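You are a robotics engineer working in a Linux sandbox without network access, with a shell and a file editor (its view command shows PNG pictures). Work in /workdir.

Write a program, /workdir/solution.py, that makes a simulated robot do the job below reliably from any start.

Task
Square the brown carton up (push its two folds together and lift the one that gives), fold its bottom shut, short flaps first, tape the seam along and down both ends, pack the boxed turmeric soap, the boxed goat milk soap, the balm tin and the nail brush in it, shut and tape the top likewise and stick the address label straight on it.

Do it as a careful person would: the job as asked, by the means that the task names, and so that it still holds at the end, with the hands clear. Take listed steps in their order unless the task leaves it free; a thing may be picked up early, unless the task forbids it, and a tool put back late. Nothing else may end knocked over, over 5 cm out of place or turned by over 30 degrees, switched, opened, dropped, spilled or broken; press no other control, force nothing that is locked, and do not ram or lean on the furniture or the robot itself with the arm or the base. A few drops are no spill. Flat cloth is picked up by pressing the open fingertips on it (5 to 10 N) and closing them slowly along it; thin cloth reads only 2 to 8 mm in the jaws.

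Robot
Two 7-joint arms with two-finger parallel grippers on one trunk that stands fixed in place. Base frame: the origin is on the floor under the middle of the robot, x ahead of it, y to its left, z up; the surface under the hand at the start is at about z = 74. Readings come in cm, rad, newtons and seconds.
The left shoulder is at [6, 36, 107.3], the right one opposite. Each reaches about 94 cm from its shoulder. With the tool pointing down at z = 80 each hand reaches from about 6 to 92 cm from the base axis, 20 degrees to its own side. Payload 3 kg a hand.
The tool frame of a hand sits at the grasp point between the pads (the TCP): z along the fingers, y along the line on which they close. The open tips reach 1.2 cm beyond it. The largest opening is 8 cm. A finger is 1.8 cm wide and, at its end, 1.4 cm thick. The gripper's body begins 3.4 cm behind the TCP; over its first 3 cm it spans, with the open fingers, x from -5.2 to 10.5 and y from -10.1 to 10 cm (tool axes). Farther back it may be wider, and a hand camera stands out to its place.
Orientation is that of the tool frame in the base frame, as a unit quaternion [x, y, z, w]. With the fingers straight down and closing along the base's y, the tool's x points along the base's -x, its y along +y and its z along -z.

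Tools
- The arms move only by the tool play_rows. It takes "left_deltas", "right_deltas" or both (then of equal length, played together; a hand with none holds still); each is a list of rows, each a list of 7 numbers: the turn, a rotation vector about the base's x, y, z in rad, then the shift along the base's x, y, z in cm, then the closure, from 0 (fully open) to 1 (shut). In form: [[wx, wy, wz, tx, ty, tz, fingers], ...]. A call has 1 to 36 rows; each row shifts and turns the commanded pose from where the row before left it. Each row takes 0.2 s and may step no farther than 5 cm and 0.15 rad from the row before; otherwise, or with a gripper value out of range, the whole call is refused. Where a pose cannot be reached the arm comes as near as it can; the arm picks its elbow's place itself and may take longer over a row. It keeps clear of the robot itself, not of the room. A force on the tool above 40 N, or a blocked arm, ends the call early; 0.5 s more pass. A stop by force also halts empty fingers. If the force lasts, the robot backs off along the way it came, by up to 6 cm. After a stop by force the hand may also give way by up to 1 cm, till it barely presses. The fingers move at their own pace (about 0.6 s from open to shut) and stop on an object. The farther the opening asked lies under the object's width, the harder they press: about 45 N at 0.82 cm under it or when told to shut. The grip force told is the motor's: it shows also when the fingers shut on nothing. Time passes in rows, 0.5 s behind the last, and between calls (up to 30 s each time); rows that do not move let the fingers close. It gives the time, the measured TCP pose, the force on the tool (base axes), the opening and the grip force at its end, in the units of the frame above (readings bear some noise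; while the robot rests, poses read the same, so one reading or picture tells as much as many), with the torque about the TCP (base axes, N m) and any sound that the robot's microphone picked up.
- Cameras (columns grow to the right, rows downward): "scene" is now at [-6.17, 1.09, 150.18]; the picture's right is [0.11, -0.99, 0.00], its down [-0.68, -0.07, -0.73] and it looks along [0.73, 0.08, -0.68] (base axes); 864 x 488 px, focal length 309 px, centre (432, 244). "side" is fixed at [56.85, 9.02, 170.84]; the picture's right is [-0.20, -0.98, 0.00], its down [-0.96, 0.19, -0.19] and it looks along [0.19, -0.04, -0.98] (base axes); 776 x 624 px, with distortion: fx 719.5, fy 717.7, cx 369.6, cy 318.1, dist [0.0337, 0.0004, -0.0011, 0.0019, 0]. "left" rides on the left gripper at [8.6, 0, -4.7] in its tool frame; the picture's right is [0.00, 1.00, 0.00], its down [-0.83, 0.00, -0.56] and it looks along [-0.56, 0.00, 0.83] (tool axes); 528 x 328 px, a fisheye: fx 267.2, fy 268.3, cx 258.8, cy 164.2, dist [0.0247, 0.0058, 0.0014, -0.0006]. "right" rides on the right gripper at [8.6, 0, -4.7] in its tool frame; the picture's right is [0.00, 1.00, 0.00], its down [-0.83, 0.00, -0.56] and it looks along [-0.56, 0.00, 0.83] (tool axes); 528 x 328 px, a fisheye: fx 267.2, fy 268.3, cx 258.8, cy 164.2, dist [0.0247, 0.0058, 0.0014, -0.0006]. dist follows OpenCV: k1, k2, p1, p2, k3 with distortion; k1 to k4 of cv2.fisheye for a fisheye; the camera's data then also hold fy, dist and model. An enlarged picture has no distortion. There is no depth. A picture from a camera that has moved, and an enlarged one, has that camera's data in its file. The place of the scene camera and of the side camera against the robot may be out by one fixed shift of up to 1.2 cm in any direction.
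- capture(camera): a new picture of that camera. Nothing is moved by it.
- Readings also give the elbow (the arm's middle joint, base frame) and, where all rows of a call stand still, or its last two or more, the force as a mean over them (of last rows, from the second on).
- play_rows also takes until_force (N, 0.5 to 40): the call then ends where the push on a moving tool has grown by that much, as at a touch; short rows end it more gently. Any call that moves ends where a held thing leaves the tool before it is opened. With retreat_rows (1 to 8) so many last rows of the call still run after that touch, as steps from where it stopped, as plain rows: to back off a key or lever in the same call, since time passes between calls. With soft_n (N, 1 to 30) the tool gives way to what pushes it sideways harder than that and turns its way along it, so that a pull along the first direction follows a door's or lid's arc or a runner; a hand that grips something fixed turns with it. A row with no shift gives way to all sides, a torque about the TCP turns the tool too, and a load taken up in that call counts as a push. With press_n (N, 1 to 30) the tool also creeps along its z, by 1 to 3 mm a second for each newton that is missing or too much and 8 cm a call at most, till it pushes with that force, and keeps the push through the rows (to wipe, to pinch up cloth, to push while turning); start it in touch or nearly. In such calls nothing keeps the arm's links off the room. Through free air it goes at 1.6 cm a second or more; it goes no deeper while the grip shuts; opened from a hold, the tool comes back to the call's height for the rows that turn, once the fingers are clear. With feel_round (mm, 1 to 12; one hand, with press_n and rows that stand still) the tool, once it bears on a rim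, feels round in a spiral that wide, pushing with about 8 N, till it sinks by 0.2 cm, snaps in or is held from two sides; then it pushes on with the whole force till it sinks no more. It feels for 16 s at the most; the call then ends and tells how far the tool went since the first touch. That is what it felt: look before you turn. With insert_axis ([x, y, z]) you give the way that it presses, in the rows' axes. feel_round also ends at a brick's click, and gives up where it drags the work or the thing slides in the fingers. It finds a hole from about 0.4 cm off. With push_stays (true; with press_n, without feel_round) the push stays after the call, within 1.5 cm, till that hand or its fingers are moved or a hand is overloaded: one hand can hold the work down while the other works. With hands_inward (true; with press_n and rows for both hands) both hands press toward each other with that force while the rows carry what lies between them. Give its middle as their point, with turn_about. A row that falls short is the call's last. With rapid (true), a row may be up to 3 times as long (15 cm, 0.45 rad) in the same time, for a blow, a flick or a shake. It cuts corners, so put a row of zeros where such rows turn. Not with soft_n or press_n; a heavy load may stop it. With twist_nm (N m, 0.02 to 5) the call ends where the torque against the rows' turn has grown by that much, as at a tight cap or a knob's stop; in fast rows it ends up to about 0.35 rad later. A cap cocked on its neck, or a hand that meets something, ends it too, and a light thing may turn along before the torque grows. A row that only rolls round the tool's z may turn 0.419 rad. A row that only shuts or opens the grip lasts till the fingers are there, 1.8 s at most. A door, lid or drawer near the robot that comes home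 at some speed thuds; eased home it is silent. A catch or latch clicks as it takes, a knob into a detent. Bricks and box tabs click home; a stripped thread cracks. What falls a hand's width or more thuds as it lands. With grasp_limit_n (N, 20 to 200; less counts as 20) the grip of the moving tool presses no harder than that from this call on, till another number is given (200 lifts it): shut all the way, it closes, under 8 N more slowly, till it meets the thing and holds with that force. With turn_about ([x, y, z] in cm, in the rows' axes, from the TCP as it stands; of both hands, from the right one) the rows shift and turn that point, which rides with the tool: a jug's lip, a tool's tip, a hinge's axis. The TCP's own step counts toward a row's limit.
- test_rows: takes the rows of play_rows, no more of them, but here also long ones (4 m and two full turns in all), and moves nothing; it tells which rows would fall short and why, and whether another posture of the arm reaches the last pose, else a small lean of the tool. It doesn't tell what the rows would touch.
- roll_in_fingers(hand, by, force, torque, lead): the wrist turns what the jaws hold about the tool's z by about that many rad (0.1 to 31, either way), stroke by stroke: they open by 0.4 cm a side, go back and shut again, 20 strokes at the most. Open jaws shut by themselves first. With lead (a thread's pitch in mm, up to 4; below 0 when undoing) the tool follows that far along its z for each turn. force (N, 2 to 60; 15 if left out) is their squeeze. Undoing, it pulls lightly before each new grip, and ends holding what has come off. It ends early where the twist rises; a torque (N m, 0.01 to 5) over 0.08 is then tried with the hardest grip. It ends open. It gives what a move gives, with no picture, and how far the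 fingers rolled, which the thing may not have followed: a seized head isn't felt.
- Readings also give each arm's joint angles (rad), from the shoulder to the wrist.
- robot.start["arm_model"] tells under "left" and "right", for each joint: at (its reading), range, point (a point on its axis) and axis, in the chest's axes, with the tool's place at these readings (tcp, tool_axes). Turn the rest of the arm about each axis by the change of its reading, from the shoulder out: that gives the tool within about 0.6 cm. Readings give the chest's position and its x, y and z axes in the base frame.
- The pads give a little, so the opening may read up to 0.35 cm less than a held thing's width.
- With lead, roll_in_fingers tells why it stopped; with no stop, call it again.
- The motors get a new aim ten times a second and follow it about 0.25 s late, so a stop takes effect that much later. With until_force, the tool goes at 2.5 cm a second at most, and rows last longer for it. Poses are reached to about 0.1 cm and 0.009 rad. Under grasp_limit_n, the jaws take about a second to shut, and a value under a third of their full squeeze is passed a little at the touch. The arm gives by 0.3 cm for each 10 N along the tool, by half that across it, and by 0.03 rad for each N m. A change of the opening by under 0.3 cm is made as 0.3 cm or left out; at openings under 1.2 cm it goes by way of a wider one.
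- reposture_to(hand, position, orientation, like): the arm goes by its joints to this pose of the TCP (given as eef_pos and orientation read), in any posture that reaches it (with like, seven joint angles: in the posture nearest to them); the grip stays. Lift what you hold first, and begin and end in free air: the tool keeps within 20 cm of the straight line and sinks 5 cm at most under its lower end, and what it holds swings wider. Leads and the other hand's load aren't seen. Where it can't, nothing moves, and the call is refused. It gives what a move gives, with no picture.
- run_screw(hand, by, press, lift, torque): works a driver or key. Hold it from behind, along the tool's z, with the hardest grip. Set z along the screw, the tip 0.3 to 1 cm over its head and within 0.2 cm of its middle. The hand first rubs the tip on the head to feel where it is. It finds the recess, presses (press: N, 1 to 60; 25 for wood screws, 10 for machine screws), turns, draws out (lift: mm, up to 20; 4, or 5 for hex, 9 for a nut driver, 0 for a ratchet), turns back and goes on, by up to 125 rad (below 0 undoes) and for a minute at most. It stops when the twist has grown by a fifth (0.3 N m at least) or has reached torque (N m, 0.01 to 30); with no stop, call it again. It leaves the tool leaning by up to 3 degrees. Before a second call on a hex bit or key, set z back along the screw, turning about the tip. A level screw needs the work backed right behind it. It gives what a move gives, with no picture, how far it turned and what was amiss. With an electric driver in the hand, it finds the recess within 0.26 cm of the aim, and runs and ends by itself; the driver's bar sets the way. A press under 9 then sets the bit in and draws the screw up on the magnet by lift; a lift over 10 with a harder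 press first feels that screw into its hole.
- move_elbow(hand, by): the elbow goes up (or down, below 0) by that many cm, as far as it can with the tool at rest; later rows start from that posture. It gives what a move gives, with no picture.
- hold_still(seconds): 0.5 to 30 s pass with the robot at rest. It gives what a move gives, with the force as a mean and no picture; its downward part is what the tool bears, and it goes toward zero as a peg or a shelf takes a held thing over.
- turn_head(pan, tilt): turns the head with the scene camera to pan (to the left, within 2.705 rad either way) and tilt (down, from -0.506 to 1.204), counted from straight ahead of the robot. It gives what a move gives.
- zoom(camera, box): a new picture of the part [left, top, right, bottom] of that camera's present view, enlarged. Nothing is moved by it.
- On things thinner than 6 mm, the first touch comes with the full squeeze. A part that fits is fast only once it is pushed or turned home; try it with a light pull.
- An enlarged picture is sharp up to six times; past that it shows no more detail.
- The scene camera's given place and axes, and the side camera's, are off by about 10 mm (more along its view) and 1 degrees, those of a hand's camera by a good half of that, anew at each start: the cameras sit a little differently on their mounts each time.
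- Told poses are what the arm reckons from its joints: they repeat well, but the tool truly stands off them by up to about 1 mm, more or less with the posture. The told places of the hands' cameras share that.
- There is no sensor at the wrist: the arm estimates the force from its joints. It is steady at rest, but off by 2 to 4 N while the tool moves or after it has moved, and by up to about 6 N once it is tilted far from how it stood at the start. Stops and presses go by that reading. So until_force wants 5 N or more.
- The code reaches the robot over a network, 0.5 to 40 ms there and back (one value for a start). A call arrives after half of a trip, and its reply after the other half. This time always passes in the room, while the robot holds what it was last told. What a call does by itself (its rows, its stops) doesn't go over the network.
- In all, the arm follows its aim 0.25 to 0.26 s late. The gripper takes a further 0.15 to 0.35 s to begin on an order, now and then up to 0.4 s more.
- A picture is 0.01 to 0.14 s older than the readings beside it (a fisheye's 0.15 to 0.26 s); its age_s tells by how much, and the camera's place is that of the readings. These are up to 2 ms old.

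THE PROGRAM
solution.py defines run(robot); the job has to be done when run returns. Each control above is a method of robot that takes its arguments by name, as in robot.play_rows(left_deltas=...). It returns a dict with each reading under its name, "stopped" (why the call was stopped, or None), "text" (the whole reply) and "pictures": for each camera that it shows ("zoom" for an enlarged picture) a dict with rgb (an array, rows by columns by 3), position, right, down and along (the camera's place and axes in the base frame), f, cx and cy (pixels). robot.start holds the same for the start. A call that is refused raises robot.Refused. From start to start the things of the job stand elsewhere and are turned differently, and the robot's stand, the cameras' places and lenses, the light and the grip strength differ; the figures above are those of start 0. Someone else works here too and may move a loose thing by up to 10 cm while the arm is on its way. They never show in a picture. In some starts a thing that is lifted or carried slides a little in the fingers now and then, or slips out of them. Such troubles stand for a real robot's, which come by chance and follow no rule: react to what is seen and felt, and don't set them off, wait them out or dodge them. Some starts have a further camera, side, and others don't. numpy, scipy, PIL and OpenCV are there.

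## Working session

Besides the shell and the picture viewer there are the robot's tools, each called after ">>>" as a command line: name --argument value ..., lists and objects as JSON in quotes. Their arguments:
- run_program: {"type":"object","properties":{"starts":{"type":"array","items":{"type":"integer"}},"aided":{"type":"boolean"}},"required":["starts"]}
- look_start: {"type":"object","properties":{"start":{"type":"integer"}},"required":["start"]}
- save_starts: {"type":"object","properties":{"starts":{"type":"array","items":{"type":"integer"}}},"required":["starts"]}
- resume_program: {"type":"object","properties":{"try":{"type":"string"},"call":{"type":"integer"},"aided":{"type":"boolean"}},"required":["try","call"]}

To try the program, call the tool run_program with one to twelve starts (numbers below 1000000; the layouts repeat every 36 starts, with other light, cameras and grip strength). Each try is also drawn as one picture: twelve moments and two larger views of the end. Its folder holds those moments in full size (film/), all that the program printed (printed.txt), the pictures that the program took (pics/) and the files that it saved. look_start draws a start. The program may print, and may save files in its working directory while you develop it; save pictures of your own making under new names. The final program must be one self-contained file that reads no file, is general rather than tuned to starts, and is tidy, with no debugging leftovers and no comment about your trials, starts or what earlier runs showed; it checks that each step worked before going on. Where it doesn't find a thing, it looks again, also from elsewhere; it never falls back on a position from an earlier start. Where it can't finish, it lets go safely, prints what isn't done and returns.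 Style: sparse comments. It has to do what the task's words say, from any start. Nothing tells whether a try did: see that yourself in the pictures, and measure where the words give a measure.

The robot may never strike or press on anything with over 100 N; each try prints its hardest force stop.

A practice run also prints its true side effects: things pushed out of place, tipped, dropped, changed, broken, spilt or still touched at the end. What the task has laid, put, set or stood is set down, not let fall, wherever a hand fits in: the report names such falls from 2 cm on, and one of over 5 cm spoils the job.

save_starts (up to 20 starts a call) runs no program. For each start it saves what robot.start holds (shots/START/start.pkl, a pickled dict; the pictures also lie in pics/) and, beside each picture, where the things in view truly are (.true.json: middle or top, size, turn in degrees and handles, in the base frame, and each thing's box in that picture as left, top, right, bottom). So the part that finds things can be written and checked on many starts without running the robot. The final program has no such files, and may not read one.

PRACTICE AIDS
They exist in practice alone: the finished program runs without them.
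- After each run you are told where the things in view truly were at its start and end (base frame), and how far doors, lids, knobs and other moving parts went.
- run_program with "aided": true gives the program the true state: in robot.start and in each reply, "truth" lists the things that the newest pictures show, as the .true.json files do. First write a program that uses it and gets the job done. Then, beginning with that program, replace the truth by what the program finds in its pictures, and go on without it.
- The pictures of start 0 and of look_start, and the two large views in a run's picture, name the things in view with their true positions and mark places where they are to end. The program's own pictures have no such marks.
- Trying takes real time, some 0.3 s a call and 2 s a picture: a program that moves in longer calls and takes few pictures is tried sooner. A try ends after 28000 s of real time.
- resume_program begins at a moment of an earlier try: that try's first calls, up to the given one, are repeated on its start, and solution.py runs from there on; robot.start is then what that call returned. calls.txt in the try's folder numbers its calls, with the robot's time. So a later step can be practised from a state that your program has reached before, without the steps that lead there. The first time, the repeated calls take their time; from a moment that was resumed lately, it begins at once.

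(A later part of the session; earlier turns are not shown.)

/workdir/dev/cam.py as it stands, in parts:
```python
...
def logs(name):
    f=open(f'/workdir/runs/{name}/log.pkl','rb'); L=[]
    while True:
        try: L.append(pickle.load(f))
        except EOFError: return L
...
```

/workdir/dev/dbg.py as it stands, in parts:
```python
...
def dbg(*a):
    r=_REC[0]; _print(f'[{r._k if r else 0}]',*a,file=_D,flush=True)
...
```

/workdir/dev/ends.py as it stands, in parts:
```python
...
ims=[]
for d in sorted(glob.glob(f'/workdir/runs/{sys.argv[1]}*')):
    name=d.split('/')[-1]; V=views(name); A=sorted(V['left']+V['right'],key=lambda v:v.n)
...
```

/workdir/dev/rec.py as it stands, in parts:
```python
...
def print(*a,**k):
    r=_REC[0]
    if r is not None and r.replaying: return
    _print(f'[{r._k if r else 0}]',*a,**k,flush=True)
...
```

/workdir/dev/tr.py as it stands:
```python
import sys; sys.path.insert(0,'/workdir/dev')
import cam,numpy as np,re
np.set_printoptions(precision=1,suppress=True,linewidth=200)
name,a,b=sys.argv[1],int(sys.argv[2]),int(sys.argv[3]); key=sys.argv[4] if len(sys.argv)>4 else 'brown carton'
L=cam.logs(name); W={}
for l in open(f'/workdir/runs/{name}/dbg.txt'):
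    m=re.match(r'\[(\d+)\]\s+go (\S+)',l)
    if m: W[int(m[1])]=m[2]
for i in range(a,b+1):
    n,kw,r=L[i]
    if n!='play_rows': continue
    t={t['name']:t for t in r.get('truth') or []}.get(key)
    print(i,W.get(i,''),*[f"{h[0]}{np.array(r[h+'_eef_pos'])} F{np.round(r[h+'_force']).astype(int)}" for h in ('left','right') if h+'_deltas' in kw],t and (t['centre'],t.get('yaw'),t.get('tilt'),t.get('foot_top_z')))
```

```bash
cd /workdir; cat src/f_job.py; cat src/c_robot.py
```

```text
    # ---- picking things up

    def lift(self, h, pose, width, squeeze, way_up):
        """Grips the thing under the hand and raises it a little; lets go again if it doesn't come along."""
        arms, (p, R, closure) = self.arms, pose
        if arms.go(**{h: [(p + 4 * Z, R), (p,)]}, speed=1, until_force=12):
            self.taken[h] = self.lost.get(h, pose)
            arms.grip(h, 1, grasp_limit_n=squeeze)
            if arms.holds(h, width):
                with contextlib.suppress(Slipped):
                    arms.go(**{h: way_up}, speed=0.6, turn=0.06)
                if arms.holds(h, width):
                    self.lost.pop(h, None)
                    return True
                if arms.opening(h) > 0.5:
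                    arms.go(**{h: [*way_up[::-1], (p, R)]}, speed=0.6, until_force=8)
            arms.release(h, closure)
            del self.taken[h]
        return False

    def put_back(self, h):
        """Sets the taken thing down where it belongs; if it has slipped out, that place is kept in mind."""
        arms, (p, R, closure) = self.arms, self.taken[h]
        if arms.opening(h) > 0.5:
            arms.go(**{h: [(at_height(p, 99), R if h == 'left' else sideways(R)), (p + 10 * Z,)]}, speed=2.5)
            arms.go(**{h: (p + 2 * Z, R)}, speed=0.8)
            arms.go(**{h: (p + 0.05 * Z,)}, speed=0.5, until_force=10)
        else:
            self.lost[h] = self.taken[h]
        arms.release(h, closure)
        del self.taken[h]
        arms.rise(TABLE + 22, h)

    # ---- taping

    def take_gun(self):
        arms = self.arms
        for _ in range(5):
            gun = self.search_with('right', 'tape gun', at_height(self.mats['right'], 77), 170, locate_gun)
            arms.go(right=(at_height(gun, 84.4), tilted(-heading(gun[2])), 0.2))
            seen, share = fit(gun_solids, gun, (1, 1, 5), arms.look('right'), 'red', FINE)
            if share > 0.5 and np.linalg.norm(seen[:2] - gun[:2]) < 1:
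                p, R = at_height(seen, 77.4), tilted(-heading(seen[2]))
                way_up = [(p + up * Z, sideways(R, lean)) for up, lean in ((0.4, 0), (1.8, 20), (2.9, 40), (10, 40))]
                if self.lift('right', (p, R, 0.2), HANDLE, 200, way_up):
                    return
            arms.rise(TABLE + 18, 'right')
        raise Failed('the tape gun cannot be taken')

    def fetch_gun(self):
        """Brings the gun upright beside the carton and sees how it sits in the fingers."""
        arms = self.arms
        for _ in range(4):
            self.slip = np.zeros(3)
            self.take_gun()
            p, R = self.gun_at(15, 7, 90)
            arms.go(right=[(vec(64, -36, 102),), (p - 16 * self.box.v, R)], speed=2.5)
            self.find_box()
            p, R = arms.measured('right')
            arms.go_towards(viewing(p + 4 * Z, unit(self.box.v - self.box.u), -40, 26))
            self.slip, share = locate_held_gun(arms.look('left'), p, R)
            if arms.holds('right', HANDLE) and share > 0.5 and (np.abs(self.slip) < (1.2, 0.8, 9)).all():
                return
            self.put_back('right')
        raise Failed('the tape gun does not stay in the fingers')

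    def gun_at(self, along, up, slope):
        """The right hand's pose with the gun's roller there and its handle raised by slope."""
        box = self.box
        nose, face = box.u * cos(slope) - Z * sin(slope), box.u * sin(slope) + Z * cos(slope)
        return allowing_for(self.slip, box.top(along, 0, up) - 17.6 * nose + 3.45 * face, frame(box.v, -nose))

    def meet_wall(self, side, start, up, slope):
        """Feels with the roller for the far (1) or near (-1) wall; gives where it bears on it."""
        arms, twists = self.arms, []
        for along in np.arange(start, start - 2.6, -0.25):
            arms.go(right=self.gun_at(side * along, up, slope), speed=0.3)
            twists.append(-side * arms.torque('right') @ self.box.v)
            if twists[-1] - min(twists) > 0.4:
                return side * along
        raise Failed('the tape gun does not meet the wall')

    def tape_wall(self, side, start, heights, slope):
        """Presses the tape on at one height after the other, harder till more is heard to come off the roll."""
        arms = self.arms
        arms.heard.clear()
        wall = self.meet_wall(side, start, heights[0], slope)
        for count, up in enumerate(heights, 1):
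            for depth in (0.45, 0.85, 1.25):
                if arms.heard['rip'] < count:
                    arms.go(right=[self.gun_at(wall + side * gap, up, slope) for gap in (0.1, -depth)], speed=0.5)
        return wall - 0.4 * side

    def roll(self, path, up, idle):
        """Rolls along the seam and keeps the push near 10 N; gives the height that it has come to."""
        for along, slope in path:
            self.arms.go(right=self.gun_at(along, up, slope), speed=0.7)
            if not HANDLE - 0.45 < self.arms.opening('right') < HANDLE + 0.12:
                raise Failed('the tape gun catches on the carton')
            up += np.clip(0.02 * (self.arms.force('right')[2] - idle - 10), -0.2, 0.3)
        return up

    def lay_strip(self):
        """Rolls up the far wall, along the seam and down the near wall, while the left hand holds the flaps."""
        arms, box, gun = self.arms, self.box, self.gun_at

        def astride(up):
            R = rot(box.v, -35) @ tilted(-box.u)
            return box.top(-3, 0, up) - R @ vec(0.9, 0, TIP), R, 0

        def aside(along, across, up):
            R = frame(-box.v * cos(55) - Z * sin(55), box.v * sin(55) - Z * cos(55))
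            return box.top(along, across, up) - R @ vec(0.9, 0, TIP), R, 0.5

        arms.go(astride(8))
        arms.go(astride(-1.2), speed=0.6)
        arms.go(right=[gun(15.5, 5, 90), gun(15, -4.3, 102)], speed=1.5)
        idle = arms.force('right')[2]
        far = self.tape_wall(1, 13.7, (-4.3, -2.8, -1.1), 102)
        corner = ((0.5, -0.2, 102), (0.5, 0.8, 98), (-0.5, 1.3, 92), (-1.5, 1.3, 86))
        arms.go(right=[gun(far + ahead, up, slope) for ahead, up, slope in corner], speed=0.4)
        for up in np.arange(1, -0.2, -0.15):
            arms.go(right=gun(far - 1.5, up, 86), speed=0.3)
            if arms.force('right')[2] - idle > 6:
                break
        up = self.roll(((9, 86), (7.8, 86), (6.5, 86)), up, idle)
        arms.go(astride(2), speed=0.7)
        arms.go([(astride(4)[0] + 6 * box.v - box.u,), aside(-2, 11, 4), aside(0, 5.8, 1.5)])
        arms.go(aside(0, 5.8, -0.8), speed=0.5)
        up = self.roll(((5.5, 86), (2, 82), (-2, 76), (-6, 68), (-9.5, 61)), up, idle) - 0.75
        corner = ((-10.8, 0.8, 62), (-11.9, 1, 58), (-12.8, 0.3, 45), (-13.3, -1, 28))
        arms.go(right=[gun(along, up + height, slope) for along, height, slope in corner], speed=0.6, turn=0.08)
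        near = self.tape_wall(-1, 13, (-1, -2.3, -4.2), 28)
        arms.heard.clear()
        for slope in (42, 47, 51, 54, 57, 60):
            arms.go(right=gun(near, -4.2, slope), speed=0.5, turn=0.06)
            if 'snap' in arms.heard:
                break
        arms.go(right=gun(-16, -4.2, slope), speed=0.6)
        p, R = gun(-16, -2, slope)
        arms.go([aside(0, 7, 3), aside(-3, 16, 10)], (p - 14 * box.v + 5 * box.u, R), speed=2)
        arms.go(right=(vec(60, -36, 100), sideways(tilted(-X))), speed=2.5)

    def tape(self):
        arms = self.arms
        if not self.strip_laid:
            self.fetch_gun()
            self.lay_strip()
            self.strip_laid = True
            self.put_back('right')
        box = self.box
        arms.go_towards(viewing(box.top(-11, 0, -3), -box.u, -25, 24), viewing(box.top(11.3, 0, -3), rot(Z, -50) @ box.u, -12, 19))
        near, far = arms.look(*HANDS)
        self.circle_round()
        box.short_flaps[:] = 90
        box = self.find_box((None, None, 90, 90))
        self.strip_laid = False
        down = np.linspace(1, 3.6, 7)
        if min(box.long_flaps) < 65 or not taped([near, far, *self.views], box, np.arange(-10, 11), 0):
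            raise Failed('the seam is not taped shut')
        if not (taped([near], box, -11.3, down) and taped([far], box, 11.3, down)):
            raise Failed('the tape does not reach down both ends')
        box.long_flaps[:] = 90

    # ---- packing

    def find_good(self, name):
        """Also renews the places of the goods that stand round it."""
        def locate(*where):
            found = {other: locate_good(other, *where) for other in GOODS if other not in self.packed}
            self.goods.update({other: x for other, (x, share) in found.items() if share > SEEN})
            return found[name]
        return self.search_with('left', name, at_height(self.mats['left'], MAT + 2), 200, locate)

    def grasp(self, name, x, tilt):
        """The way of taking one of the goods that keeps the hand farthest from the things round it."""
        good, box = GOODS[name], self.box
        obstacles = [(self.feeder, 12, 11.8, FEEDER), (box.x, 25, 29, box.height + 10), (vec(60, 72, 0), 80, 40, 200)]
        obstacles += [(other, GOODS[key].length, GOODS[key].width, MAT + GOODS[key].height)
                      for key, other in self.goods.items() if key not in {name} | self.packed]
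        opening = min(good.width + 2.2, 8)

        def option(yaw, lean):
            R = rot(heading(yaw), lean) @ tilted(heading(yaw), tilt)
            lowest = np.abs(R[2]) @ vec(0.9, opening / 2 + 1.4, TIP)
            return at_height(x, x[3] + max(good.height - good.depth, lowest + 0.2)), R, 1 - opening / 8

        yaws = range(0, 300, 15) if name == 'balm tin' else [yaw for yaw in x[2] + np.arange(-180, 361, 180) if -10 < yaw < 300]
        options = [option(yaw, lean) for yaw in yaws for lean in (0, 10, -10, 18, -18)]
        scores = [min(clearance(pose, obstacles), 1.5) - 0.04 * abs(np.degrees(np.arcsin(pose[1][2, 1]))) for pose in options]
        return options[np.argmax(scores)]

    def take_good(self, name, tilt):
        arms, good = self.arms, GOODS[name]
        for _ in range(5):
            x = self.find_good(name)
            p, R, closure = self.grasp(name, x, tilt)
            arms.go([(p + 14 * Z, R, closure), (p + 7 * Z,)])
            seen, share = fit(good.solids, x, (0.6, 0.6, 5, 0.2), arms.look('left'), good.tone, FINE)
            if share > 0.4 and np.linalg.norm(seen[:2] - x[:2]) < 1:
                if self.lift('left', (p, R, closure), good.width, 20, [(p + 4 * Z,)]):
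                    return
            arms.rise(TABLE + 20, 'left')
        raise Failed(f'the {name} cannot be taken')

    def stow(self, name, across, base, tilt):
        """Sets the held thing down in the carton; False if it has slipped or doesn't get down there."""
        arms, good = self.arms, GOODS[name]
        arms.rise(95.5, 'left')
        arms.go((at_height(self.box.top(0, across), 95.5), tilted(np.sign(across) * self.box.v, tilt)))
        x, share = locate_standing(arms.look(*HANDS), [self.box.x], UPRIGHT)
        if share > SEEN:
            self.box = Carton(x, UPRIGHT)
        if not arms.holds('left', good.width):
            return False
        p = at_height(self.box.top(0, across), base + good.height - good.depth)
        arms.go((at_height(p, 89), tilted(np.sign(across) * self.box.v, tilt)), speed=2)
        arms.go((p,), speed=1, until_force=8)
        if arms.pose['left'][0][2] > p[2] + 1.5:
            arms.rise(98, 'left')
            return False
        if 'soap' in name:
            arms.go((arms.pose['left'][0] - 1.2 * self.box.v,), speed=0.4)
        arms.release('left', self.taken.pop('left')[2])
        self.packed.add(name)
        arms.go([(arms.pose['left'][0] + 4 * Z,), (at_height(p, 98),)], speed=1.5)
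        return True

    def pack(self):
        """Stacks the soaps and the brush against the right wall and stands the tin beside them."""
        arms = self.arms
        arms.go_towards(PARKED['left'], viewing(self.box.top(), -self.box.v, -20, 38))
        arms.raise_elbow()
        label = self.find_label()
        self.feeder = label[:3] + np.r_[2.6 * heading(label[2])[:2], 0]
        for name, across, base, tilt in PACKING:
            for _ in range(4):
                if name not in self.packed:
                    self.take_good(name, tilt)
                    if not self.stow(name, across, base, tilt):
                        self.put_back('left')
            if name not in self.packed:
                raise Failed(f'the {name} does not go in')
        arms.grip('left', 0, grasp_limit_n=200)
        self.find_box()

    # ---- labelling

    def find_label(self):
        middle = vec(self.mats['left'][0] + 18, self.mats['left'][1] - 7, FEEDER)
        return self.search_with('left', 'label', middle, 180, locate_label)

    @staticmethod
    def pinching(tip, ahead, slope, closure=1):
        """A hand's pose for holding a sheet by its faces, the fingers pointing ahead and down by slope."""
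        R = frame(ahead * cos(slope) - Z * sin(slope), np.cross(ahead, Z))
        return tip - TIP * R[:, 2], R, closure

    def peel_label(self):
        arms = self.arms
        arms.go(right=PARKED['right'])
        x = self.find_label()

        def peeling(ahead, up, closure=1):
            return self.pinching(at_height(x, FEEDER + up) + (ahead - LABEL[0] / 2) * heading(x[2]), heading(x[2]), 44, closure)

        arms.go([peeling(-4, 8, 0.6), peeling(-2, 0.2, 0.6)])
        arms.go(peeling(1.55, 0.2, 0.6), speed=0.7)
        arms.go([peeling(1.55, 0.2, 0.8)] * 3 + [peeling(1.9, 1.3, 0.8)], speed=0.4)
        arms.go(peeling(2, 1.7))
        arms.grip('left', 1)
        self.label = 'held'
        arms.go([peeling(*point) for point in ((2.7, 4), (3, 7), (2, 10), (-4, 14))], speed=0.8)

    def take_label(self):
        """Brings the label over the carton and sees how it sits in the fingers."""
        arms = self.arms
        for _ in range(3):
            if not self.label:
                self.peel_label()
            box = self.find_box()
            watching = viewing(box.top(2.6, ASIDE, 11), rot(Z, -55) @ box.u, -20, 25)
            arms.go(self.pinching(box.top(-1, ASIDE, 14), box.u, 40), watching[:2] + (1,), speed=2)
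            self.slip, share = locate_held_label(arms.look('right'), *arms.measured('left'))
            if share > 0.5:
                return
            self.label = None
        raise Failed('the label does not come off its feeder')

    def pressing(self, along, up, lean=0, across=ASIDE):
        box = self.box
        R = frame(lean * (0.5 * box.v - 0.2 * box.u) - Z, box.u)
        return box.top(along, across, up + 0.7) - TIP * R[:, 2], R, 1

    def lay_label(self):
        """Lays the label on the left half of the top; the right hand pins its end while the left lets go."""
        arms, box, pressing = self.arms, self.box, self.pressing

        def laying(along, up, slope):
            return allowing_for(self.slip, *self.pinching(box.top(along, ASIDE, up), box.u, slope)[:2])

        arms.go(right=(box.top(8, -14, 14), tilted(box.u)))
        arms.go([laying(*point) for point in ((-1, 8, 45), (-1.5, 6.5, 45), (-3, 4, 47), (-3.6, 2.05, 47))], speed=0.6)
        self.label = 'laid'
        arms.go(right=[pressing(8, 8, 1, -4), pressing(4.2, 3, 1)])
        arms.go(right=pressing(4.2, -0.7, 1), speed=0.5)
        p, R, _ = arms.pose['left']
        apart = R[:, 1] * np.sign(R[2, 1])
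        arms.go([(p + apart / 2, R, 0.87), (p + apart, R, 0.75)], speed=0.3)
        arms.go((p + apart - 5 * box.u + 0.5 * Z,), speed=0.4)
        arms.go((p + 8 * (Z + box.v - box.u),))

    def stick_label(self):
        arms, pressing = self.arms, self.pressing
        if self.label != 'laid':
            self.take_label()
            self.lay_label()
        arms.go(PARKED['left'], pressing(4.2, 2, 1))
        for along in (2, 0, -2.2, -4.4):
            arms.go(right=[pressing(along, 2), pressing(along, 0.5)], speed=1)
            arms.go(right=[pressing(along, -1.1)] * 3 + [pressing(along, 2)], speed=0.5)
        arms.rise(self.box.height + 20)

    def check_label(self):
        box = self.find_box()
        x, share = locate_label(self.views, box.top(0, ASIDE), 4, box.top()[2])
        if share < 0.5 or abs(wrap(x[2] - box.x[2], 180)) > 6:
            raise Failed('the label is not seen lying straight on the top')


def run(robot):
    job = Job(robot)
    steps = [('survey the table', job.survey),
             ('open the folds', job.open_folds),
             ('square the carton up', job.square),
             ('stand it on end', job.stand_up),
             ("fold the bottom's short flaps", job.fold_short_flaps),
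             ("fold the bottom's long flaps", job.fold_long_flaps),
             ('tape the bottom', job.tape),
             ('turn the carton over', job.turn_over),
             ('spread the top flaps', job.spread_flaps),
             ('pack the goods', job.pack),
             ("fold the top's short flaps", job.fold_short_flaps),
             ("fold the top's long flaps", job.fold_long_flaps),
             ('tape the top', job.tape),
             ('stick the label on', job.stick_label),
             ('check the label', job.check_label)]
    for i, (_, step) in enumerate(steps):
        try:
            job.attempt(step)
        except Failed as trouble:
            print(f'Stopped: {trouble}. Not done: {"; ".join(name for name, _ in steps[i:])}.')
            return
    print('The carton is packed, taped and labelled.')
# ---------------------------------------------------------------- motion

def attitude(h, R):
    """A hand's lean from the vertical and the heading of its camera, unwrapped to the wrist's range (rad)."""
    axis = np.cross(-Z, R[:, 2])
    lean = axis / np.sinc(np.arccos(np.clip(-R[2, 2], -1, 1)) / np.pi)
    x = Rotation.from_rotvec(-lean).apply(R[:, 0])
    middle = 130 - 60 * SIDE[h] * R[1, 2]
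    return np.r_[lean, np.radians(wrap(SIDE[h] * np.degrees(np.arctan2(x[1], x[0])) - middle) + middle)]


def axes(h, attitude):
    return Rotation.from_rotvec(attitude[:3]).as_matrix() @ tilted(heading(SIDE[h] * np.degrees(attitude[3])))


class Arms:
    """Drives both hands through waypoints (position, axes, closure) and keeps the commanded poses."""

    def __init__(self, robot):
        self.robot, self.reply = robot, robot.start
        self.pose, self.eyes, self.heard = {}, {}, collections.Counter()
        for h in HANDS:
            self.pose[h] = (*self.measured(h), 1 - min(self.opening(h), 8) / 8)

    def measured(self, h):
        return np.array(self.reply[h + '_eef_pos']), Rotation.from_quat(self.reply[h + '_orientation']).as_matrix()

    def opening(self, h):
        return self.reply[h + '_width']

    def force(self, h):
        return np.array(self.reply[h + '_force'])

    def torque(self, h):
        return np.array(self.reply[h + '_ft_torque'])

    def resync(self):
        self.pose = {h: (*self.measured(h), self.pose[h][2]) for h in HANDS}

    def go(self, left=None, right=None, speed=3.0, turn=0.148, **options):
        """Speed and turn are per row. A waypoint may leave parts out. False if a touch ended the move."""
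        paths = {h: [path] if isinstance(path, tuple) else path
                 for h, path in zip(HANDS, (left, right)) if path is not None}
        now = {h: self.pose[h] for h in paths}
        steps = []
        for i in range(max(map(len, paths.values()))):
            goal, begin, change = {}, {}, {}
            for h, path in paths.items():
                given = path[min(i, len(path) - 1)] + (None, None)
                goal[h] = tuple(old if new is None else new for old, new in zip(now[h], given))
                begin[h] = attitude(h, now[h][1])
                change[h] = attitude(h, goal[h][1]) - begin[h]
            need = max(max(np.linalg.norm(goal[h][0] - now[h][0]) / speed,
                           (np.linalg.norm(change[h][:3]) + abs(change[h][3])) / turn) for h in paths)
            count = max(1, int(np.ceil(need - 1e-6)))
            for share in np.arange(1, count + 1) / count:
                steps.append({h: (now[h][0] + share * (goal[h][0] - now[h][0]),
                                  axes(h, begin[h] + share * change[h]), goal[h][2]) for h in paths})
            now = goal
        swinging = 'left' in paths and speed >= 2
        while steps:
            count = int(np.clip((47 - self.reply['left_elbow'][1]) / 2, 3, 36)) if swinging else 36
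            if not self.play(steps[:count], options):
                return False
            if swinging and self.reply['left_elbow'][1] > 41:
                self.raise_elbow()
            steps = steps[count:]
        return True

    def play(self, steps, options):
        rows = {h + '_deltas': [] for h in steps[0]}
        for step in steps:
            for h, (p, R, closure) in step.items():
                spin = Rotation.from_matrix(R @ self.pose[h][1].T).as_rotvec()
                rows[h + '_deltas'].append([float(x) for x in (*spin, *(p - self.pose[h][0]), closure)])
                self.pose[h] = p, R, closure
        self.reply = self.robot.play_rows(**rows, **options)
        for line in self.reply['text'].splitlines():
            if line.startswith('heard:'):
                self.heard.update(sound.strip() for sound in line[6:].split(','))
        stop = self.reply['stopped'] or ''
        if not stop and 'out of reach' not in self.reply['text']:
            return True
        self.resync()
        if not stop or 'the other arm' in stop:
            raise OutOfReach('a place is out of reach')
        if 'left the tool' in stop:
            raise Slipped('a thing slipped out of the fingers')
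        if 'passed its limit' in stop or 'blocked' in stop:
            raise Failed('a hand met something in its way')
        return False

    def go_towards(self, *paths, **options):
        with contextlib.suppress(OutOfReach):
            self.go(*paths, **options)

    def rise(self, z, *hands):
        low = {h: (at_height(self.pose[h][0], z),) for h in hands or HANDS if self.pose[h][0][2] < z - 0.5}
        if low:
            self.go_towards(**low)

    def reposture(self, h, p, R, like):
        self.reply = self.robot.reposture_to(hand=h, position=p.tolist(), like=like,
                                             orientation=Rotation.from_matrix(R).as_quat().tolist())
        self.resync()

    def raise_elbow(self):
        """Keeps the left elbow off the wall beside the table."""
        self.reply = self.robot.move_elbow(hand='left', by=15)

    def grip(self, h, closure, **options):
        return self.go(**{h: (None, None, closure)}, **options)

    def release(self, h, closure):
        self.go(**{h: [(None, None, closure)] * 5})

    def holds(self, h, width):
        return abs(self.opening(h) - width) < 0.45

    def wait(self, seconds):
        self.reply = self.robot.hold_still(seconds=seconds)

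    def look(self, *hands):
        self.wait(0.5)
        views = []
        for h in hands:
            shot = self.robot.capture(camera=h)['pictures'][h]
            if h not in self.eyes:
                self.eyes[h] = Eye(shot)
            views.append(View(self.eyes[h], shot, self.opening(h)))
        return views
```

```bash
cd /workdir; python3 dev/tr.py 085_start56 234 248; echo; python3 dev/tr.py 085_start69 233 247; ls runs/085_start56; ls runs/085_start56/film; ls runs/085_start56/pics | tail -40
```

```text
234 roll_over:1029 l[71.3 11.  95.8] F[ 0 -3  1] r[ 61.2 -20.6  96. ] F[-2  1  2] ([68.6, 2.8, 86.4], 162.0, 90, [81.6, 91.2])
236 roll_over:1034 l[69.7  5.4 86. ] F[ 0 -2  1] r[ 63.3 -15.2  86.2] F[-1  0  1] ([68.6, 2.8, 86.4], 162.0, 90, [81.6, 91.2])
237 roll_over:1035 l[69.3  3.9 86. ] F[0 0 2] r[ 63.7 -13.7  86.2] F[-2 -2  1] ([68.5, 2.5, 86.4], 162.0, 90, [81.6, 91.2])
238 roll_over:1041 l[66.3  3.5 86.4] F[0 2 2] r[ 63.7 -14.8  86.7] F[ 0 -3  2] ([67.6, 1.7, 86.4], 171.0, 90, [81.6, 91.2])
239 roll_over:1045 l[66.6  5.  84.9] F[ 0 -2  0] r[ 63.5 -16.4  85.1] F[-1  2  0] ([67.5, 1.7, 86.4], 171.0, 90, [81.6, 91.2])
240 roll_over:1034 l[66.   5.1 84.9] F[ 0 -3  0] r[ 62.9 -16.3  85.2] F[0 0 0] ([67.5, 1.7, 86.4], 171.0, 90, [81.6, 91.2])
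241 roll_over:1034 l[65.6  5.1 85. ] F[ 1 -2  1] r[ 62.5 -16.2  85.2] F[-2  0  0] ([67.5, 1.7, 86.4], 171.0, 90, [81.6, 91.2])
242 roll_over:1034 l[65.3  5.2 85. ] F[ 0 -2  0] r[ 62.2 -16.3  85.3] F[0 1 0] ([67.5, 1.7, 86.4], 171.0, 90, [81.6, 91.2])
243 roll_over:1035 l[65.1  3.6 85. ] F[-1  0  0] r[ 62.5 -14.7  85.2] F[-2 -2  1] ([67.5, 1.7, 86.4], 172.0, 90, [81.6, 91.2])
244 roll_over:1041 l[66.5  4.7 82.2] F[-1 -1  0] r[ 63.8 -13.6  82.5] F[-1 -1  0] ([69.1, 2.7, 86.4], 172.0, 90, [81.6, 91.2])
245 roll_over:1045 l[66.8  6.3 80.8] F[-1 -2  1] r[ 63.6 -15.2  81. ] F[-1  1 -1] ([69.1, 2.7, 86.4], 172.0, 90, [81.6, 91.2])
246 roll_over:1046 l[68.  13.1 96.1] F[ 1 -2  0] r[ 63.  -22.1  96.4] F[0 1 0] ([69.1, 2.7, 86.4], 172.0, 90, [81.6, 91.2])
247 roll_over:1046 l[ 68.3  15.  101.5] F[ 1 -2  1] r[ 62.8 -24.2 101.7] F[1 0 0] ([69.1, 2.7, 86.4], 172.0, 90, [81.6, 91.2])
248 find_box:724 l[ 68.1  12.8 101.7] F[1 0 1] r[ 63.  -21.8 102. ] F[0 0 0] ([69.1, 2.7, 86.4], 172.0, 90, [81.6, 91.2])

233 roll_over:1029 l[71.5 11.2 95.7] F[-1  0 -2] r[ 62.5 -20.1  95.9] F[-1  2 -1] ([69.0, 3.1, 86.4], 164.0, 90, [81.6, 91.2])
235 roll_over:1034 l[70.   5.5 85.8] F[-1  0 -1] r[ 64.4 -14.5  86. ] F[-1  4 -1] ([69.0, 3.1, 86.4], 164.0, 90, [81.6, 91.2])
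236 roll_over:1035 l[69.8  4.4 85.8] F[ 1  7 -2] r[ 64.9 -13.4  86. ] F[-1 -6  0] ([69.0, 3.0, 86.4], 164.0, 90, [81.6, 91.2])
237 roll_over:1041 l[66.4  3.6 86.2] F[-2  6 -3] r[ 64.1 -14.7  86.3] F[ 0 -3 -1] ([66.7, 2.0, 86.6], 79.0, 89, [75.6, 97.6])
238 roll_over:1045 l[66.5  4.9 84.7] F[ 0 -1 -1] r[ 63.8 -16.   84.9] F[0 2 0] ([66.7, 2.0, 85.4], -98.0, 91, [74.4, 96.4])
239 roll_over:1034 l[66.1  4.9 84.8] F[ 0 -1  0] r[ 63.3 -15.9  85. ] F[ 0  1 -1] ([66.7, 2.0, 85.4], -98.0, 91, [74.4, 96.4])
240 roll_over:1034 l[65.7  5.  84.9] F[ 2 -1 -1] r[ 62.9 -15.8  85. ] F[0 1 0] ([66.7, 2.0, 85.4], -98.0, 91, [74.4, 96.4])
241 roll_over:1034 l[65.2  4.9 84.9] F[ 1 -2 -1] r[ 62.5 -15.8  85.1] F[-2  2  0] ([66.7, 2.0, 85.4], -98.0, 91, [74.4, 96.4])
242 roll_over:1035 l[65.1  3.8 84.9] F[ 1  6 -1] r[ 62.8 -14.5  85.1] F[-1 -2  0] ([66.8, 2.0, 85.4], -98.0, 91, [74.4, 96.4])
243 roll_over:1041 l[66.5  4.8 82.2] F[ 0  5 -3] r[ 64.3 -13.5  82.2] F[ 0 -4 -1] ([66.7, 3.1, 80.3], -8.0, 89, [75.3, 85.2])
244 roll_over:1045 l[66.7  6.1 80.6] F[ 0 -2 -1] r[ 63.9 -14.7  80.8] F[-1  3  0] ([66.6, 3.2, 79.0], -9.0, 90, [74.2, 83.8])
245 roll_over:1046 l[67.7 11.9 93.4] F[ 1 -3 -3] r[ 63.3 -20.6  93.6] F[0 2 0] ([66.6, 3.2, 79.0], -9.0, 90, [74.2, 83.8])
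246 roll_over:1046 l[ 68.2  15.  101.4] F[ 2 -1  0] r[ 63.  -23.7 101.5] F[1 0 0] ([66.6, 3.2, 79.0], -9.0, 90, [74.2, 83.8])
247 find_box:724 l[ 68.   13.  101.6] F[ 1 -1  1] r[ 63.3 -21.8 101.7] F[0 2 1] ([66.6, 3.2, 79.0], -9.0, 90, [74.2, 83.8])
calls.txt
dbg.txt
film
film.png
log.pkl
pics
printed.txt
solution.py
00_0s.png
01_23s.png
02_46s.png
03_75s.png
04_101s.png
05_140s.png
06_173s.png
07_216s.png
08_279s.png
09_346s.png
10_433s.png
11_520s.png
177_right.json
177_right.png
181_right.json
181_right.png
189_left.json
189_left.png
193_left.json
193_left.png
257_left.json
257_left.png
258_right.json
258_right.png
263_left.json
263_left.png
264_right.json
264_right.png
291_left.json
291_left.png
292_right.json
292_right.png
315_left.json
315_left.png
316_right.json
316_right.png
328_left.json
328_left.png
329_right.json
329_right.png
342_left.json
342_left.png
343_right.json
343_right.png
356_left.json
356_left.png
357_right.json
357_right.png
369_left.json
369_left.png
370_right.json
370_right.png
```

```bash
cd /workdir; cat dev/drift.py; cat dev/cam.py | head -40; python3 dev/drift.py 085_start56 | tail -40
```

```text
import sys,glob,re
for d in sorted(sum((glob.glob(f'/workdir/runs/{a}*') for a in sys.argv[1:]),[])):
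    last=None;o=[]
    for l in open(d+'/dbg.txt'):
        m=re.search(r'SEE \S+ standing \[\s*([^\]]*)\]',l)
        if m: last=[float(x) for x in m[1].split()]
        m=re.search(r'DONE (\S+)',l)
        if m and last: o.append(f"{m[1][:6]} {last[0]:.1f},{last[1]:.1f},{last[2]:.0f}")
    print(d[-7:],'|'.join(o))
import numpy as np, cv2, json, pickle
def load(png):
    c=json.load(open(png[:-4]+'.json'))
    for k in ('position','right','down','along','dist'):
        if k in c: c[k]=np.array(c[k],float)
    c['rgb']=cv2.imread(png)[:,:,::-1].copy(); return c
def logs(name):
    f=open(f'/workdir/runs/{name}/log.pkl','rb'); L=[]
    while True:
        try: L.append(pickle.load(f))
        except EOFError: return L
def project(c,P):
    d=np.asarray(P,float)-c['position']; z=np.maximum(d@c['along'],1e-3); x=d@c['right']/z; y=d@c['down']/z
    if c.get('model')=='fisheye':
        r=np.maximum(np.hypot(x,y),1e-9); t=np.arctan(r); k=c['dist']; t2=t*t
        s=t*(1+t2*(k[0]+t2*(k[1]+t2*(k[2]+t2*k[3]))))/r; x,y=x*s,y*s
    elif 'dist' in c:
        k=c['dist']; r2=x*x+y*y; s=1+r2*(k[0]+r2*(k[1]+r2*k[4]))
        x,y=x*s+2*k[2]*x*y+k[3]*(r2+2*x*x),y*s+k[2]*(r2+2*y*y)+2*k[3]*x*y
    return np.stack([c['cx']+c['f']*x,c['cy']+c.get('fy',c['f'])*y],-1)
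def ray(c,u,v):
    d=c['along']+c['right']*(u-c['cx'])/c['f']+c['down']*(v-c['cy'])/c['f']; return d/np.linalg.norm(d)
def hit(c,u,v,z):
    d=ray(c,u,v); return c['position']+d*(z-c['position'][2])/d[2]
def ortho(c,o,e1,e2,r1,r2,k=20,grid=True):
    """picture right=e1, up=e2, ranges r1,r2 in cm about o"""
    a=np.arange(r1[0]*k,r1[1]*k)/k; b=np.arange(r2[1]*k,r2[0]*k,-1)/k
    P=np.asarray(o,float)+a[None,:,None]*np.asarray(e1,float)+b[:,None,None]*np.asarray(e2,float)
    uv=project(c,P).astype(np.float32); im=cv2.remap(c['rgb'][:,:,::-1].copy(),uv[...,0],uv[...,1],cv2.INTER_CUBIC)
    if grid:
        g=im.copy(); st=1 if k>=25 else 2 if k>=12 else 5
        for i in range(int(np.ceil(r1[0]/st))*st,int(r1[1])+1,st):
            x=int((i-r1[0])*k); cv2.line(g,(x,0),(x,im.shape[0]),(255,255,0),1)
        for i in range(int(np.ceil(r2[0]/st))*st,int(r2[1])+1,st):
            y=int((r2[1]-i)*k); cv2.line(g,(0,y),(im.shape[1],y),(255,255,0),1)
        im=cv2.addWeighted(im,.75,g,.25,0)
        for i in range(int(np.ceil(r1[0]/st))*st,int(r1[1])+1,st): cv2.putText(im,str(i),(int((i-r1[0])*k)-6,12),0,.38,(0,255,255),1)
        for i in range(int(np.ceil(r2[0]/st))*st,int(r2[1])+1,st): cv2.putText(im,str(i),(1,int((r2[1]-i)*k)+4),0,.38,(0,255,255),1)
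    return im
start56 stand_ 65.8,-4.3,-18|fold_s 66.1,-4.5,-18|fold_l 66.0,-4.5,-18|tape 66.1,-4.5,-18|turn_o 67.9,-4.9,-8
```

```bash
cd /workdir; cat > dev/cmd.py <<'EOF'
import sys; sys.path.insert(0,'/workdir/dev')
import cam,numpy as np,re
from scipy.spatial.transform import Rotation as Ro
np.set_printoptions(precision=2,suppress=True,linewidth=200)
def track(name):
    L=cam.logs(name); W={}
    for l in open(f'/workdir/runs/{name}/dbg.txt'):
        m=re.match(r'\[(\d+)\]\s+go (\S+)',l)
        if m: W[int(m[1])]=m[2]
    P={}
    for i,(n,kw,r) in enumerate(L):
        if not isinstance(r,dict) or 'left_eef_pos' not in r: continue
        sync = not P or n=='reposture_to' or (n=='play_rows' and (r.get('stopped') or 'out of reach' in r.get('text','')))
        for h in ('left','right'):
            if sync: P[h]=np.array(r[h+'_eef_pos'])
            elif n=='play_rows' and h+'_deltas' in kw: P[h]=P[h]+np.array(kw[h+'_deltas'])[:,3:6].sum(0)
        yield i,n,W.get(i,''),{h:np.array(r[h+'_eef_pos'])-P[h] for h in P},r,sync
if __name__=='__main__':
    name,a,b=sys.argv[1],int(sys.argv[2]),int(sys.argv[3])
    for i,n,w,d,r,s in track(name):
        if a<=i<=b and n!='capture': print(i,n[:5],w,d['left'],d['right'],'SYNC' if s else '',(r.get('stopped') or '')[:60])
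EOF
python3 dev/cmd.py 085_start56 0 246 | awk 'NR%6==0 || /SYNC/' | cut -c1-150
```

```text
Traceback (most recent call last):
  File "/workdir/dev/cmd.py", line 20, in <module>
    for i,n,w,d,r,s in track(name):
                       ~~~~~^^^^^^
  File "/workdir/dev/cmd.py", line 11, in track
    for i,(n,kw,r) in enumerate(L):
          ^^^^^^^^
ValueError: too many values to unpack (expected 3)
```

```bash
cd /workdir; mv dev/cmd.py dev/cmdpose.py; python3 - <<'EOF'
import sys; sys.path.insert(0,'dev')
import cam
L=cam.logs('085_start56')
print(type(L[0]), len(L[0]), [type(x) for x in L[1]])
EOF
sed -i 's/for i,(n,kw,r) in enumerate(L):/for i,e in enumerate(L):\n        if len(e)!=3: continue\n        n,kw,r=e/' dev/cmdpose.py; python3 dev/cmdpose.py 085_start56 0 246 | awk 'NR%6==0 || /SYNC/' | cut -c1-150
```

```text
<class 'dict'> 25 [<class 'str'>, <class 'dict'>, <class 'dict'>]
1 play_ survey:744 [0. 0. 0.] [0. 0. 0.] SYNC 
8 play_ survey:747 [0.03 0.03 0.01] [-0.03 -0.04  0.03]  
18 play_ survey:747 [-0.02  0.05 -0.05] [-0.01 -0.05 -0.06]  
28 play_ survey:747 [ 0.04 -0.   -0.02] [0.02 0.   0.01]  
36 play_ survey:747 [ 0.03 -0.1  -0.14] [ 0.01  0.11 -0.04]  
44 hold_  [ 0.04  0.12 -0.13] [ 0.02  0.09 -0.13]  
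54 play_ slide_to_edge:783 [ 0.06 -0.03 -0.1 ] [-0.07  0.06 -0.18]  
62 play_ open_folds:806 [ 0.02 -0.06  0.04] [-0.07  0.06 -0.11]  
68 play_ open_folds:812 [-0.04 -0.16 -0.09] [-0.07  0.07 -0.12]  
76 repos  [0. 0. 0.] [0. 0. 0.] SYNC 
82 play_ square:841 [0.01 0.02 0.02] [-0.02 -0.05  0.02]  
88 play_ view_end:734 [-0.06 -0.06  0.06] [-0.03  0.   -0.01]  
95 play_ stand_up:870 [-0.08 -0.09 -0.01] [-0.05 -0.1  -0.08]  
101 play_ find_box:724 [-0.04 -0.06 -0.04] [-0.04 -0.12 -0.04]  
109 play_ draw_in:951 [-0.05 -0.1   0.02] [-0.06 -0.15 -0.01]  
117 hold_  [-0.05 -0.08  0.04] [-0.02 -0.08  0.17]  
125 play_ circle_round:937 [-0.17 -0.13  0.01] [-0.03 -0.1  -0.01]  
131 play_ find_box:724 [-0.1  -0.19  0.09] [-0.03 -0.08 -0.02]  
139 play_ fold_long_flaps:990 [-0.06 -0.16  0.03] [-0.06 -0.13 -0.02]  
145 hold_  [-0.05 -0.18  0.07] [-0.1  -0.15  0.06]  
155 play_ lift:1063 [-0.11 -0.13  0.11] [-0.08 -0.12  0.06]  
162 play_ fetch_gun:1115 [-0.08 -0.13  0.03] [ 0.07 -0.13  0.08]  
169 play_ meet_wall:1132 [-0.11 -0.26  1.2 ] [ 0.04 -0.18  0.19]  
175 play_ meet_wall:1132 [-0.11 -0.26  1.2 ] [ 0.1  -0.31  0.21]  
181 play_ lay_strip:1178 [-0.11 -0.26  1.2 ] [ 0.06 -0.18  0.31]  
187 play_ lay_strip:1183 [-0.07 -0.21  0.14] [ 0.11 -0.16  0.57]  
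193 play_ roll:1152 [-0.08 -0.07  0.75] [ 0.06 -0.17  0.56]  
199 play_ meet_wall:1132 [-0.03 -0.1   0.75] [-0.01 -0.32  0.17]  
205 play_ lay_strip:1191 [ 0.11 -0.11  0.75] [ 0.03 -0.3   0.22]  
211 play_ lay_strip:1196 [-0.03 -0.22  0.19] [ 0.13 -0.4   0.16]  
217 play_ put_back:1087 [-0.01 -0.21  0.15] [ 0.04 -0.41  0.24]  
225 play_ circle_round:937 [-0.07 -0.07  0.02] [-0.07 -0.49  0.27]  
233 play_ roll_over:1029 [-0.07 -0.06  0.14] [-0.1  -0.52  0.28]  
239 play_ roll_over:1045 [-0.    0.04  0.03] [-0.2  -0.51  0.26]  
245 play_ roll_over:1045 [ 0.02 -0.01  0.03] [-0.2  -0.63  0.19]  
```

```bash
cd /workdir; cat > dev/cmd2.py <<'EOF'
import sys,glob; sys.path.insert(0,'/workdir/dev')
from cmdpose import *
for d in sorted(glob.glob(f'/workdir/runs/{sys.argv[1]}*')):
    name=d.split('/')[-1]; out=[]; ns=0
    rows=[(i,n,w,dd,s) for i,n,w,dd,r,s in track(name)]
    for k in (100,150,230,330,430,540):
        sel=[dd for i,n,w,dd,s in rows if k<=i<k+25 and w.startswith(('find_box','search','circle','roll_over','take_good','fold_long','stow'))]
        if sel: out.append(f"{k}: "+' '.join(str(np.median([x[h] for x in sel],0).round(1)).replace(' ',',').replace(',,',',').replace(',,',',') for h in ('left','right')))
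    print(name[-8:],[i for i,n,w,dd,s in rows if s],' | '.join(out))
EOF
python3 dev/cmd2.py 085; python3 - <<'EOF'
import sys; sys.path.insert(0,'/workdir/dev')
import cam
L=cam.logs('085_start56')
print(L[236][2]['text'][:1500])
print(L[237][1])
EOF
```

```text
start121 [1, 74, 299, 323, 540] 100: [,0.,-0.,-0.] [-0.,-0.,-0.] | 150: [,0.2,-0.1,0.1] [0.2,0.1,0.,] | 230: [,0.2,-0.,-0.1] [,0.2,-0.,0.2] | 330: [0.1,0.,0.1] [0.,0.,0.] | 430: [0.1,0.1,0.,] [0.1,0.1,0.1] | 540: [-0.,-0.,0.1] [-0.,0.,-0.]
start122 [1, 14, 74, 297, 322, 535] 100: [,0.1,-0.1,0.1] [-0.1,0.,-0.,] | 150: [-0.,-0.1,0.2] [,0.1,-0.,0.,] | 230: [-0.1,-0.1,-0.1] [,0.2,-0.1,0.2] | 330: [,0.1,-0.,0.,] [0.,0.,0.] | 430: [,0.4,-0.3,0.1] [,0.,0.2,-0.1] | 540: [,0.1,-0.,-0.1] [,0.,-0.1,-0.,]
start123 [1, 72, 294, 528] 100: [,0.1,0.1,-0.,] [-0.,-0.,-0.] | 150: [0.,0.,0.] [0.,0.,0.1] | 230: [,0.2,-0.2,-0.2] [,0.1,-0.,0.2] | 330: [0.,0.1,0.,] [,0.,-0.,-0.] | 430: [0.2,0.1,0.2] [,0.,-0.,0.]
start124 [1, 77, 298, 323, 536] 100: [-0.1,-0.1,0.,] [,0.1,0.1,-0.,] | 150: [-0.1,-0.1,0.1] [0.,0.2,0.1] | 230: [,0.3,-0.1,-0.1] [-0.,0.3,-0.,] | 330: [-0.,0.,0.] [0.,0.,0.] | 430: [0.2,0.2,0.2] [,0.,-0.1,-0.,] | 540: [-0.,0.1,-0.,] [0.,0.,0.]
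start125 [1, 76, 295, 307, 562] 100: [,0.,-0.,0.1] [,0.,-0.,-0.] | 150: [,0.2,-0.2,0.1] [-0.1,-0.1,0.,] | 230: [,0.6,-0.1,0.1] [-0.,-0.3,0.1] | 330: [-0.,0.1,-0.1] [-0.,0.,-0.] | 430: [-0.,0.1,-0.2] [0.1,0.1,0.1] | 540: [,0.,0.1,-0.3] [0.,0.3,0.3]
start126 [1, 76, 298, 534] 100: [-0.1,-0.1,0.,] [-0.,-0.,-0.] | 150: [-0.1,-0.1,0.1] [,0.,-0.1,-0.,] | 230: [-0.1,-0.3,0.,] [,0.,-0.4,0.1] | 330: [,0.,0.2,-0.,] [-0.,-0.,-0.] | 430: [-0.,0.2,-0.1] [-0.,-0.1,0.2] | 540: [-0.1,0.,0.1] [,0.,-0.,-0.]
start127 [1, 14, 73, 290, 529] 100: [-0.1,-0.2,0.1] [-0.1,-0.2,-0.,] | 150: [-0.2,-0.2,0.1] [-0.1,-0.2,-0.1] | 230: [-0.1,-0.4,0.,] [-0.2,-0.1,-0.1] | 330: [,0.1,-0.1,-0.2] [-0.,0.,0.] | 430: [-0.2,-0.3,-0.1] [-0.,-0.1,-0.1] | 540: [,0.1,-0.2,-0.,] [,0.1,-0.1,-0.1]
start128 [1, 74, 286, 516] 100: [-0.1,-0.1,-0.,] [,0.,-0.1,-0.1] | 150: [-0.1,-0.2,0.1] [,0.,-0.,-0.] | 230: [-0.3,-0.,-0.,] [-0.1,-0.1,0.,] | 330: [-0.1,0.1,-0.1] [-0.,0.,0.] | 430: [-0.,0.3,-0.1] [0.,0.1,0.,] | 540: [,0.2,-0.,0.,] [,0.1,0.1,-0.,]
start129 [1, 75, 295, 372, 532] 100: [0.1,0.,0.,] [,0.,-0.1,0.,] | 150: [0.2,0.,0.1] [-0.1,-0.1,0.1] | 230: [0.3,0.1,0.,] [,0.1,-0.2,0.1] | 330: [,0.1,0.2,-0.2] [,0.,0.,-0.] | 430: [,0.1,0.3,-0.,] [0.,0.,0.1] | 540: [-0.,-0.1,0.1] [-0.,0.,-0.]
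_start52 [1, 73, 288, 527] 100: [0.1,0.1,0.,] [,0.1,0.1,-0.,] | 150: [-0.1,-0.1,0.1] [,0.2,-0.1,0.,] | 230: [,0.1,0.1,-0.,] [,0.2,-0.,-0.,] | 330: [-0.1,-0.,-0.2] [,0.,0.,-0.] | 430: [-0.4,-0.1,-0.1] [0.1,0.2,0.,] | 540: [,0.1,0.1,-0.,] [,0.1,-0.,0.,]
_start56 [1, 76, 280, 293, 306, 319, 332] 100: [-0.1,-0.1,0.,] [-0.1,-0.1,-0.,] | 150: [-0.1,-0.2,0.1] [,0.1,-0.1,0.1] | 230: [-0.,-0.,0.] [-0.2,-0.6,0.2] | 330: [-0.1,0.,-0.,] [,0.1,-0.1,-0.,]
_start69 [1, 77, 297, 543] 100: [-0.1,-0.,0.,] [,0.1,0.1,-0.,] | 150: [-0.1,-0.,0.1] [0.2,0.1,0.,] | 230: [-0.1,-0.1,-0.1] [,0.1,-0.1,0.1] | 330: [-0.1,-0.2,0.1] [-0.,0.,0.] | 430: [-0.3,-0.3,-0.,] [-0.,-0.,-0.] | 540: [-0.,0.1,0.,] [,0.,0.,-0.]
t: 367.9
left_eef_pos: [69.73, 5.38, 85.97]
left_orientation: [-0.194, 0.718, -0.599, -0.297]
left_force: [0.3, -2.1, 1.1]
left_ft_torque: [0.21, -0.02, -0.12]
left_width: 3.6
left_gripper_force: 0.0
left_joint angles: [-0.058, 1.014, 0.302, 1.433, 1.258, 1.363, -0.091]
left_elbow: [37.09, 35.31, 117.3]
right_eef_pos: [63.29, -15.22, 86.17]
right_orientation: [0.407, 0.623, 0.66, -0.103]
right_force: [-1.4, -0.1, 0.6]
right_ft_torque: [-0.17, 0.27, -0.03]
right_width: 3.6
right_gripper_force: 0.1
right_joint angles: [-0.04, 0.593, 0.131, 2.159, 1.976, 1.225, -0.508]
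right_elbow: [30.49, -35.91, 128.91]
left joints allow a turn about the tool's z of: [3.665, -2.094]
right joints allow a turn about the tool's z of: [2.618, -3.142]
chest position: [0.02, -0.01, 107.3]
chest axes: [[1.0, 0.0, -0.0001], [0.0, 1.0, 0.0], [0.0001, 0.0, 1.0]]
head pan, tilt: [0.129, 0.742]
{'left_deltas': [[0.0, 0.0, 0.0, -0.0839438321207382, -0.2618748423367281, 0.0, 0.55], [0.0, 0.0, 0.0, -0.08394383212072398, -0.261874842336729, 0.0, 0.55], [0.0, 0.0, 0.0, -0.08394383212072398, -0.2618748423367281, 0.0, 0.55], [0.0, 0.0, 0.0, -0.0839438321207382, -0.2618748423367281, 0.0, 0.55], [0.0, 0.0, 0.0, -0.0839438321207382, -0.261874842336729, 0.0, 0.55], [0.0, 0.0, 0.0, -0.08394383212072398, -0.2618748423367281, 0.0, 0.55]], 'right_deltas': [[0.0, 0.0, 0.0, 0.08394383212073109, 0.261874842336729, 0.0, 0.55], [0.0, 0.0, 0.0, 0.08394383212073109, 0.2618748423367272, 0.0, 0.55], [0.0, 0.0, 0.0, 0.0839438321207382, 0.261874842336729, 0.0, 0.55], [0.0, 0.0, 0.0, 0.08394383212073109, 0.261874842336729, 0.0, 0.55], [0.0, 0.0, 0.0, 0.08394383212073109, 0.2618748423367272, 0.0, 0.55], [0.0, 0.0, 0.0, 0.08394383212073109, 0.261874842336729, 0.0, 0.55]]}
```

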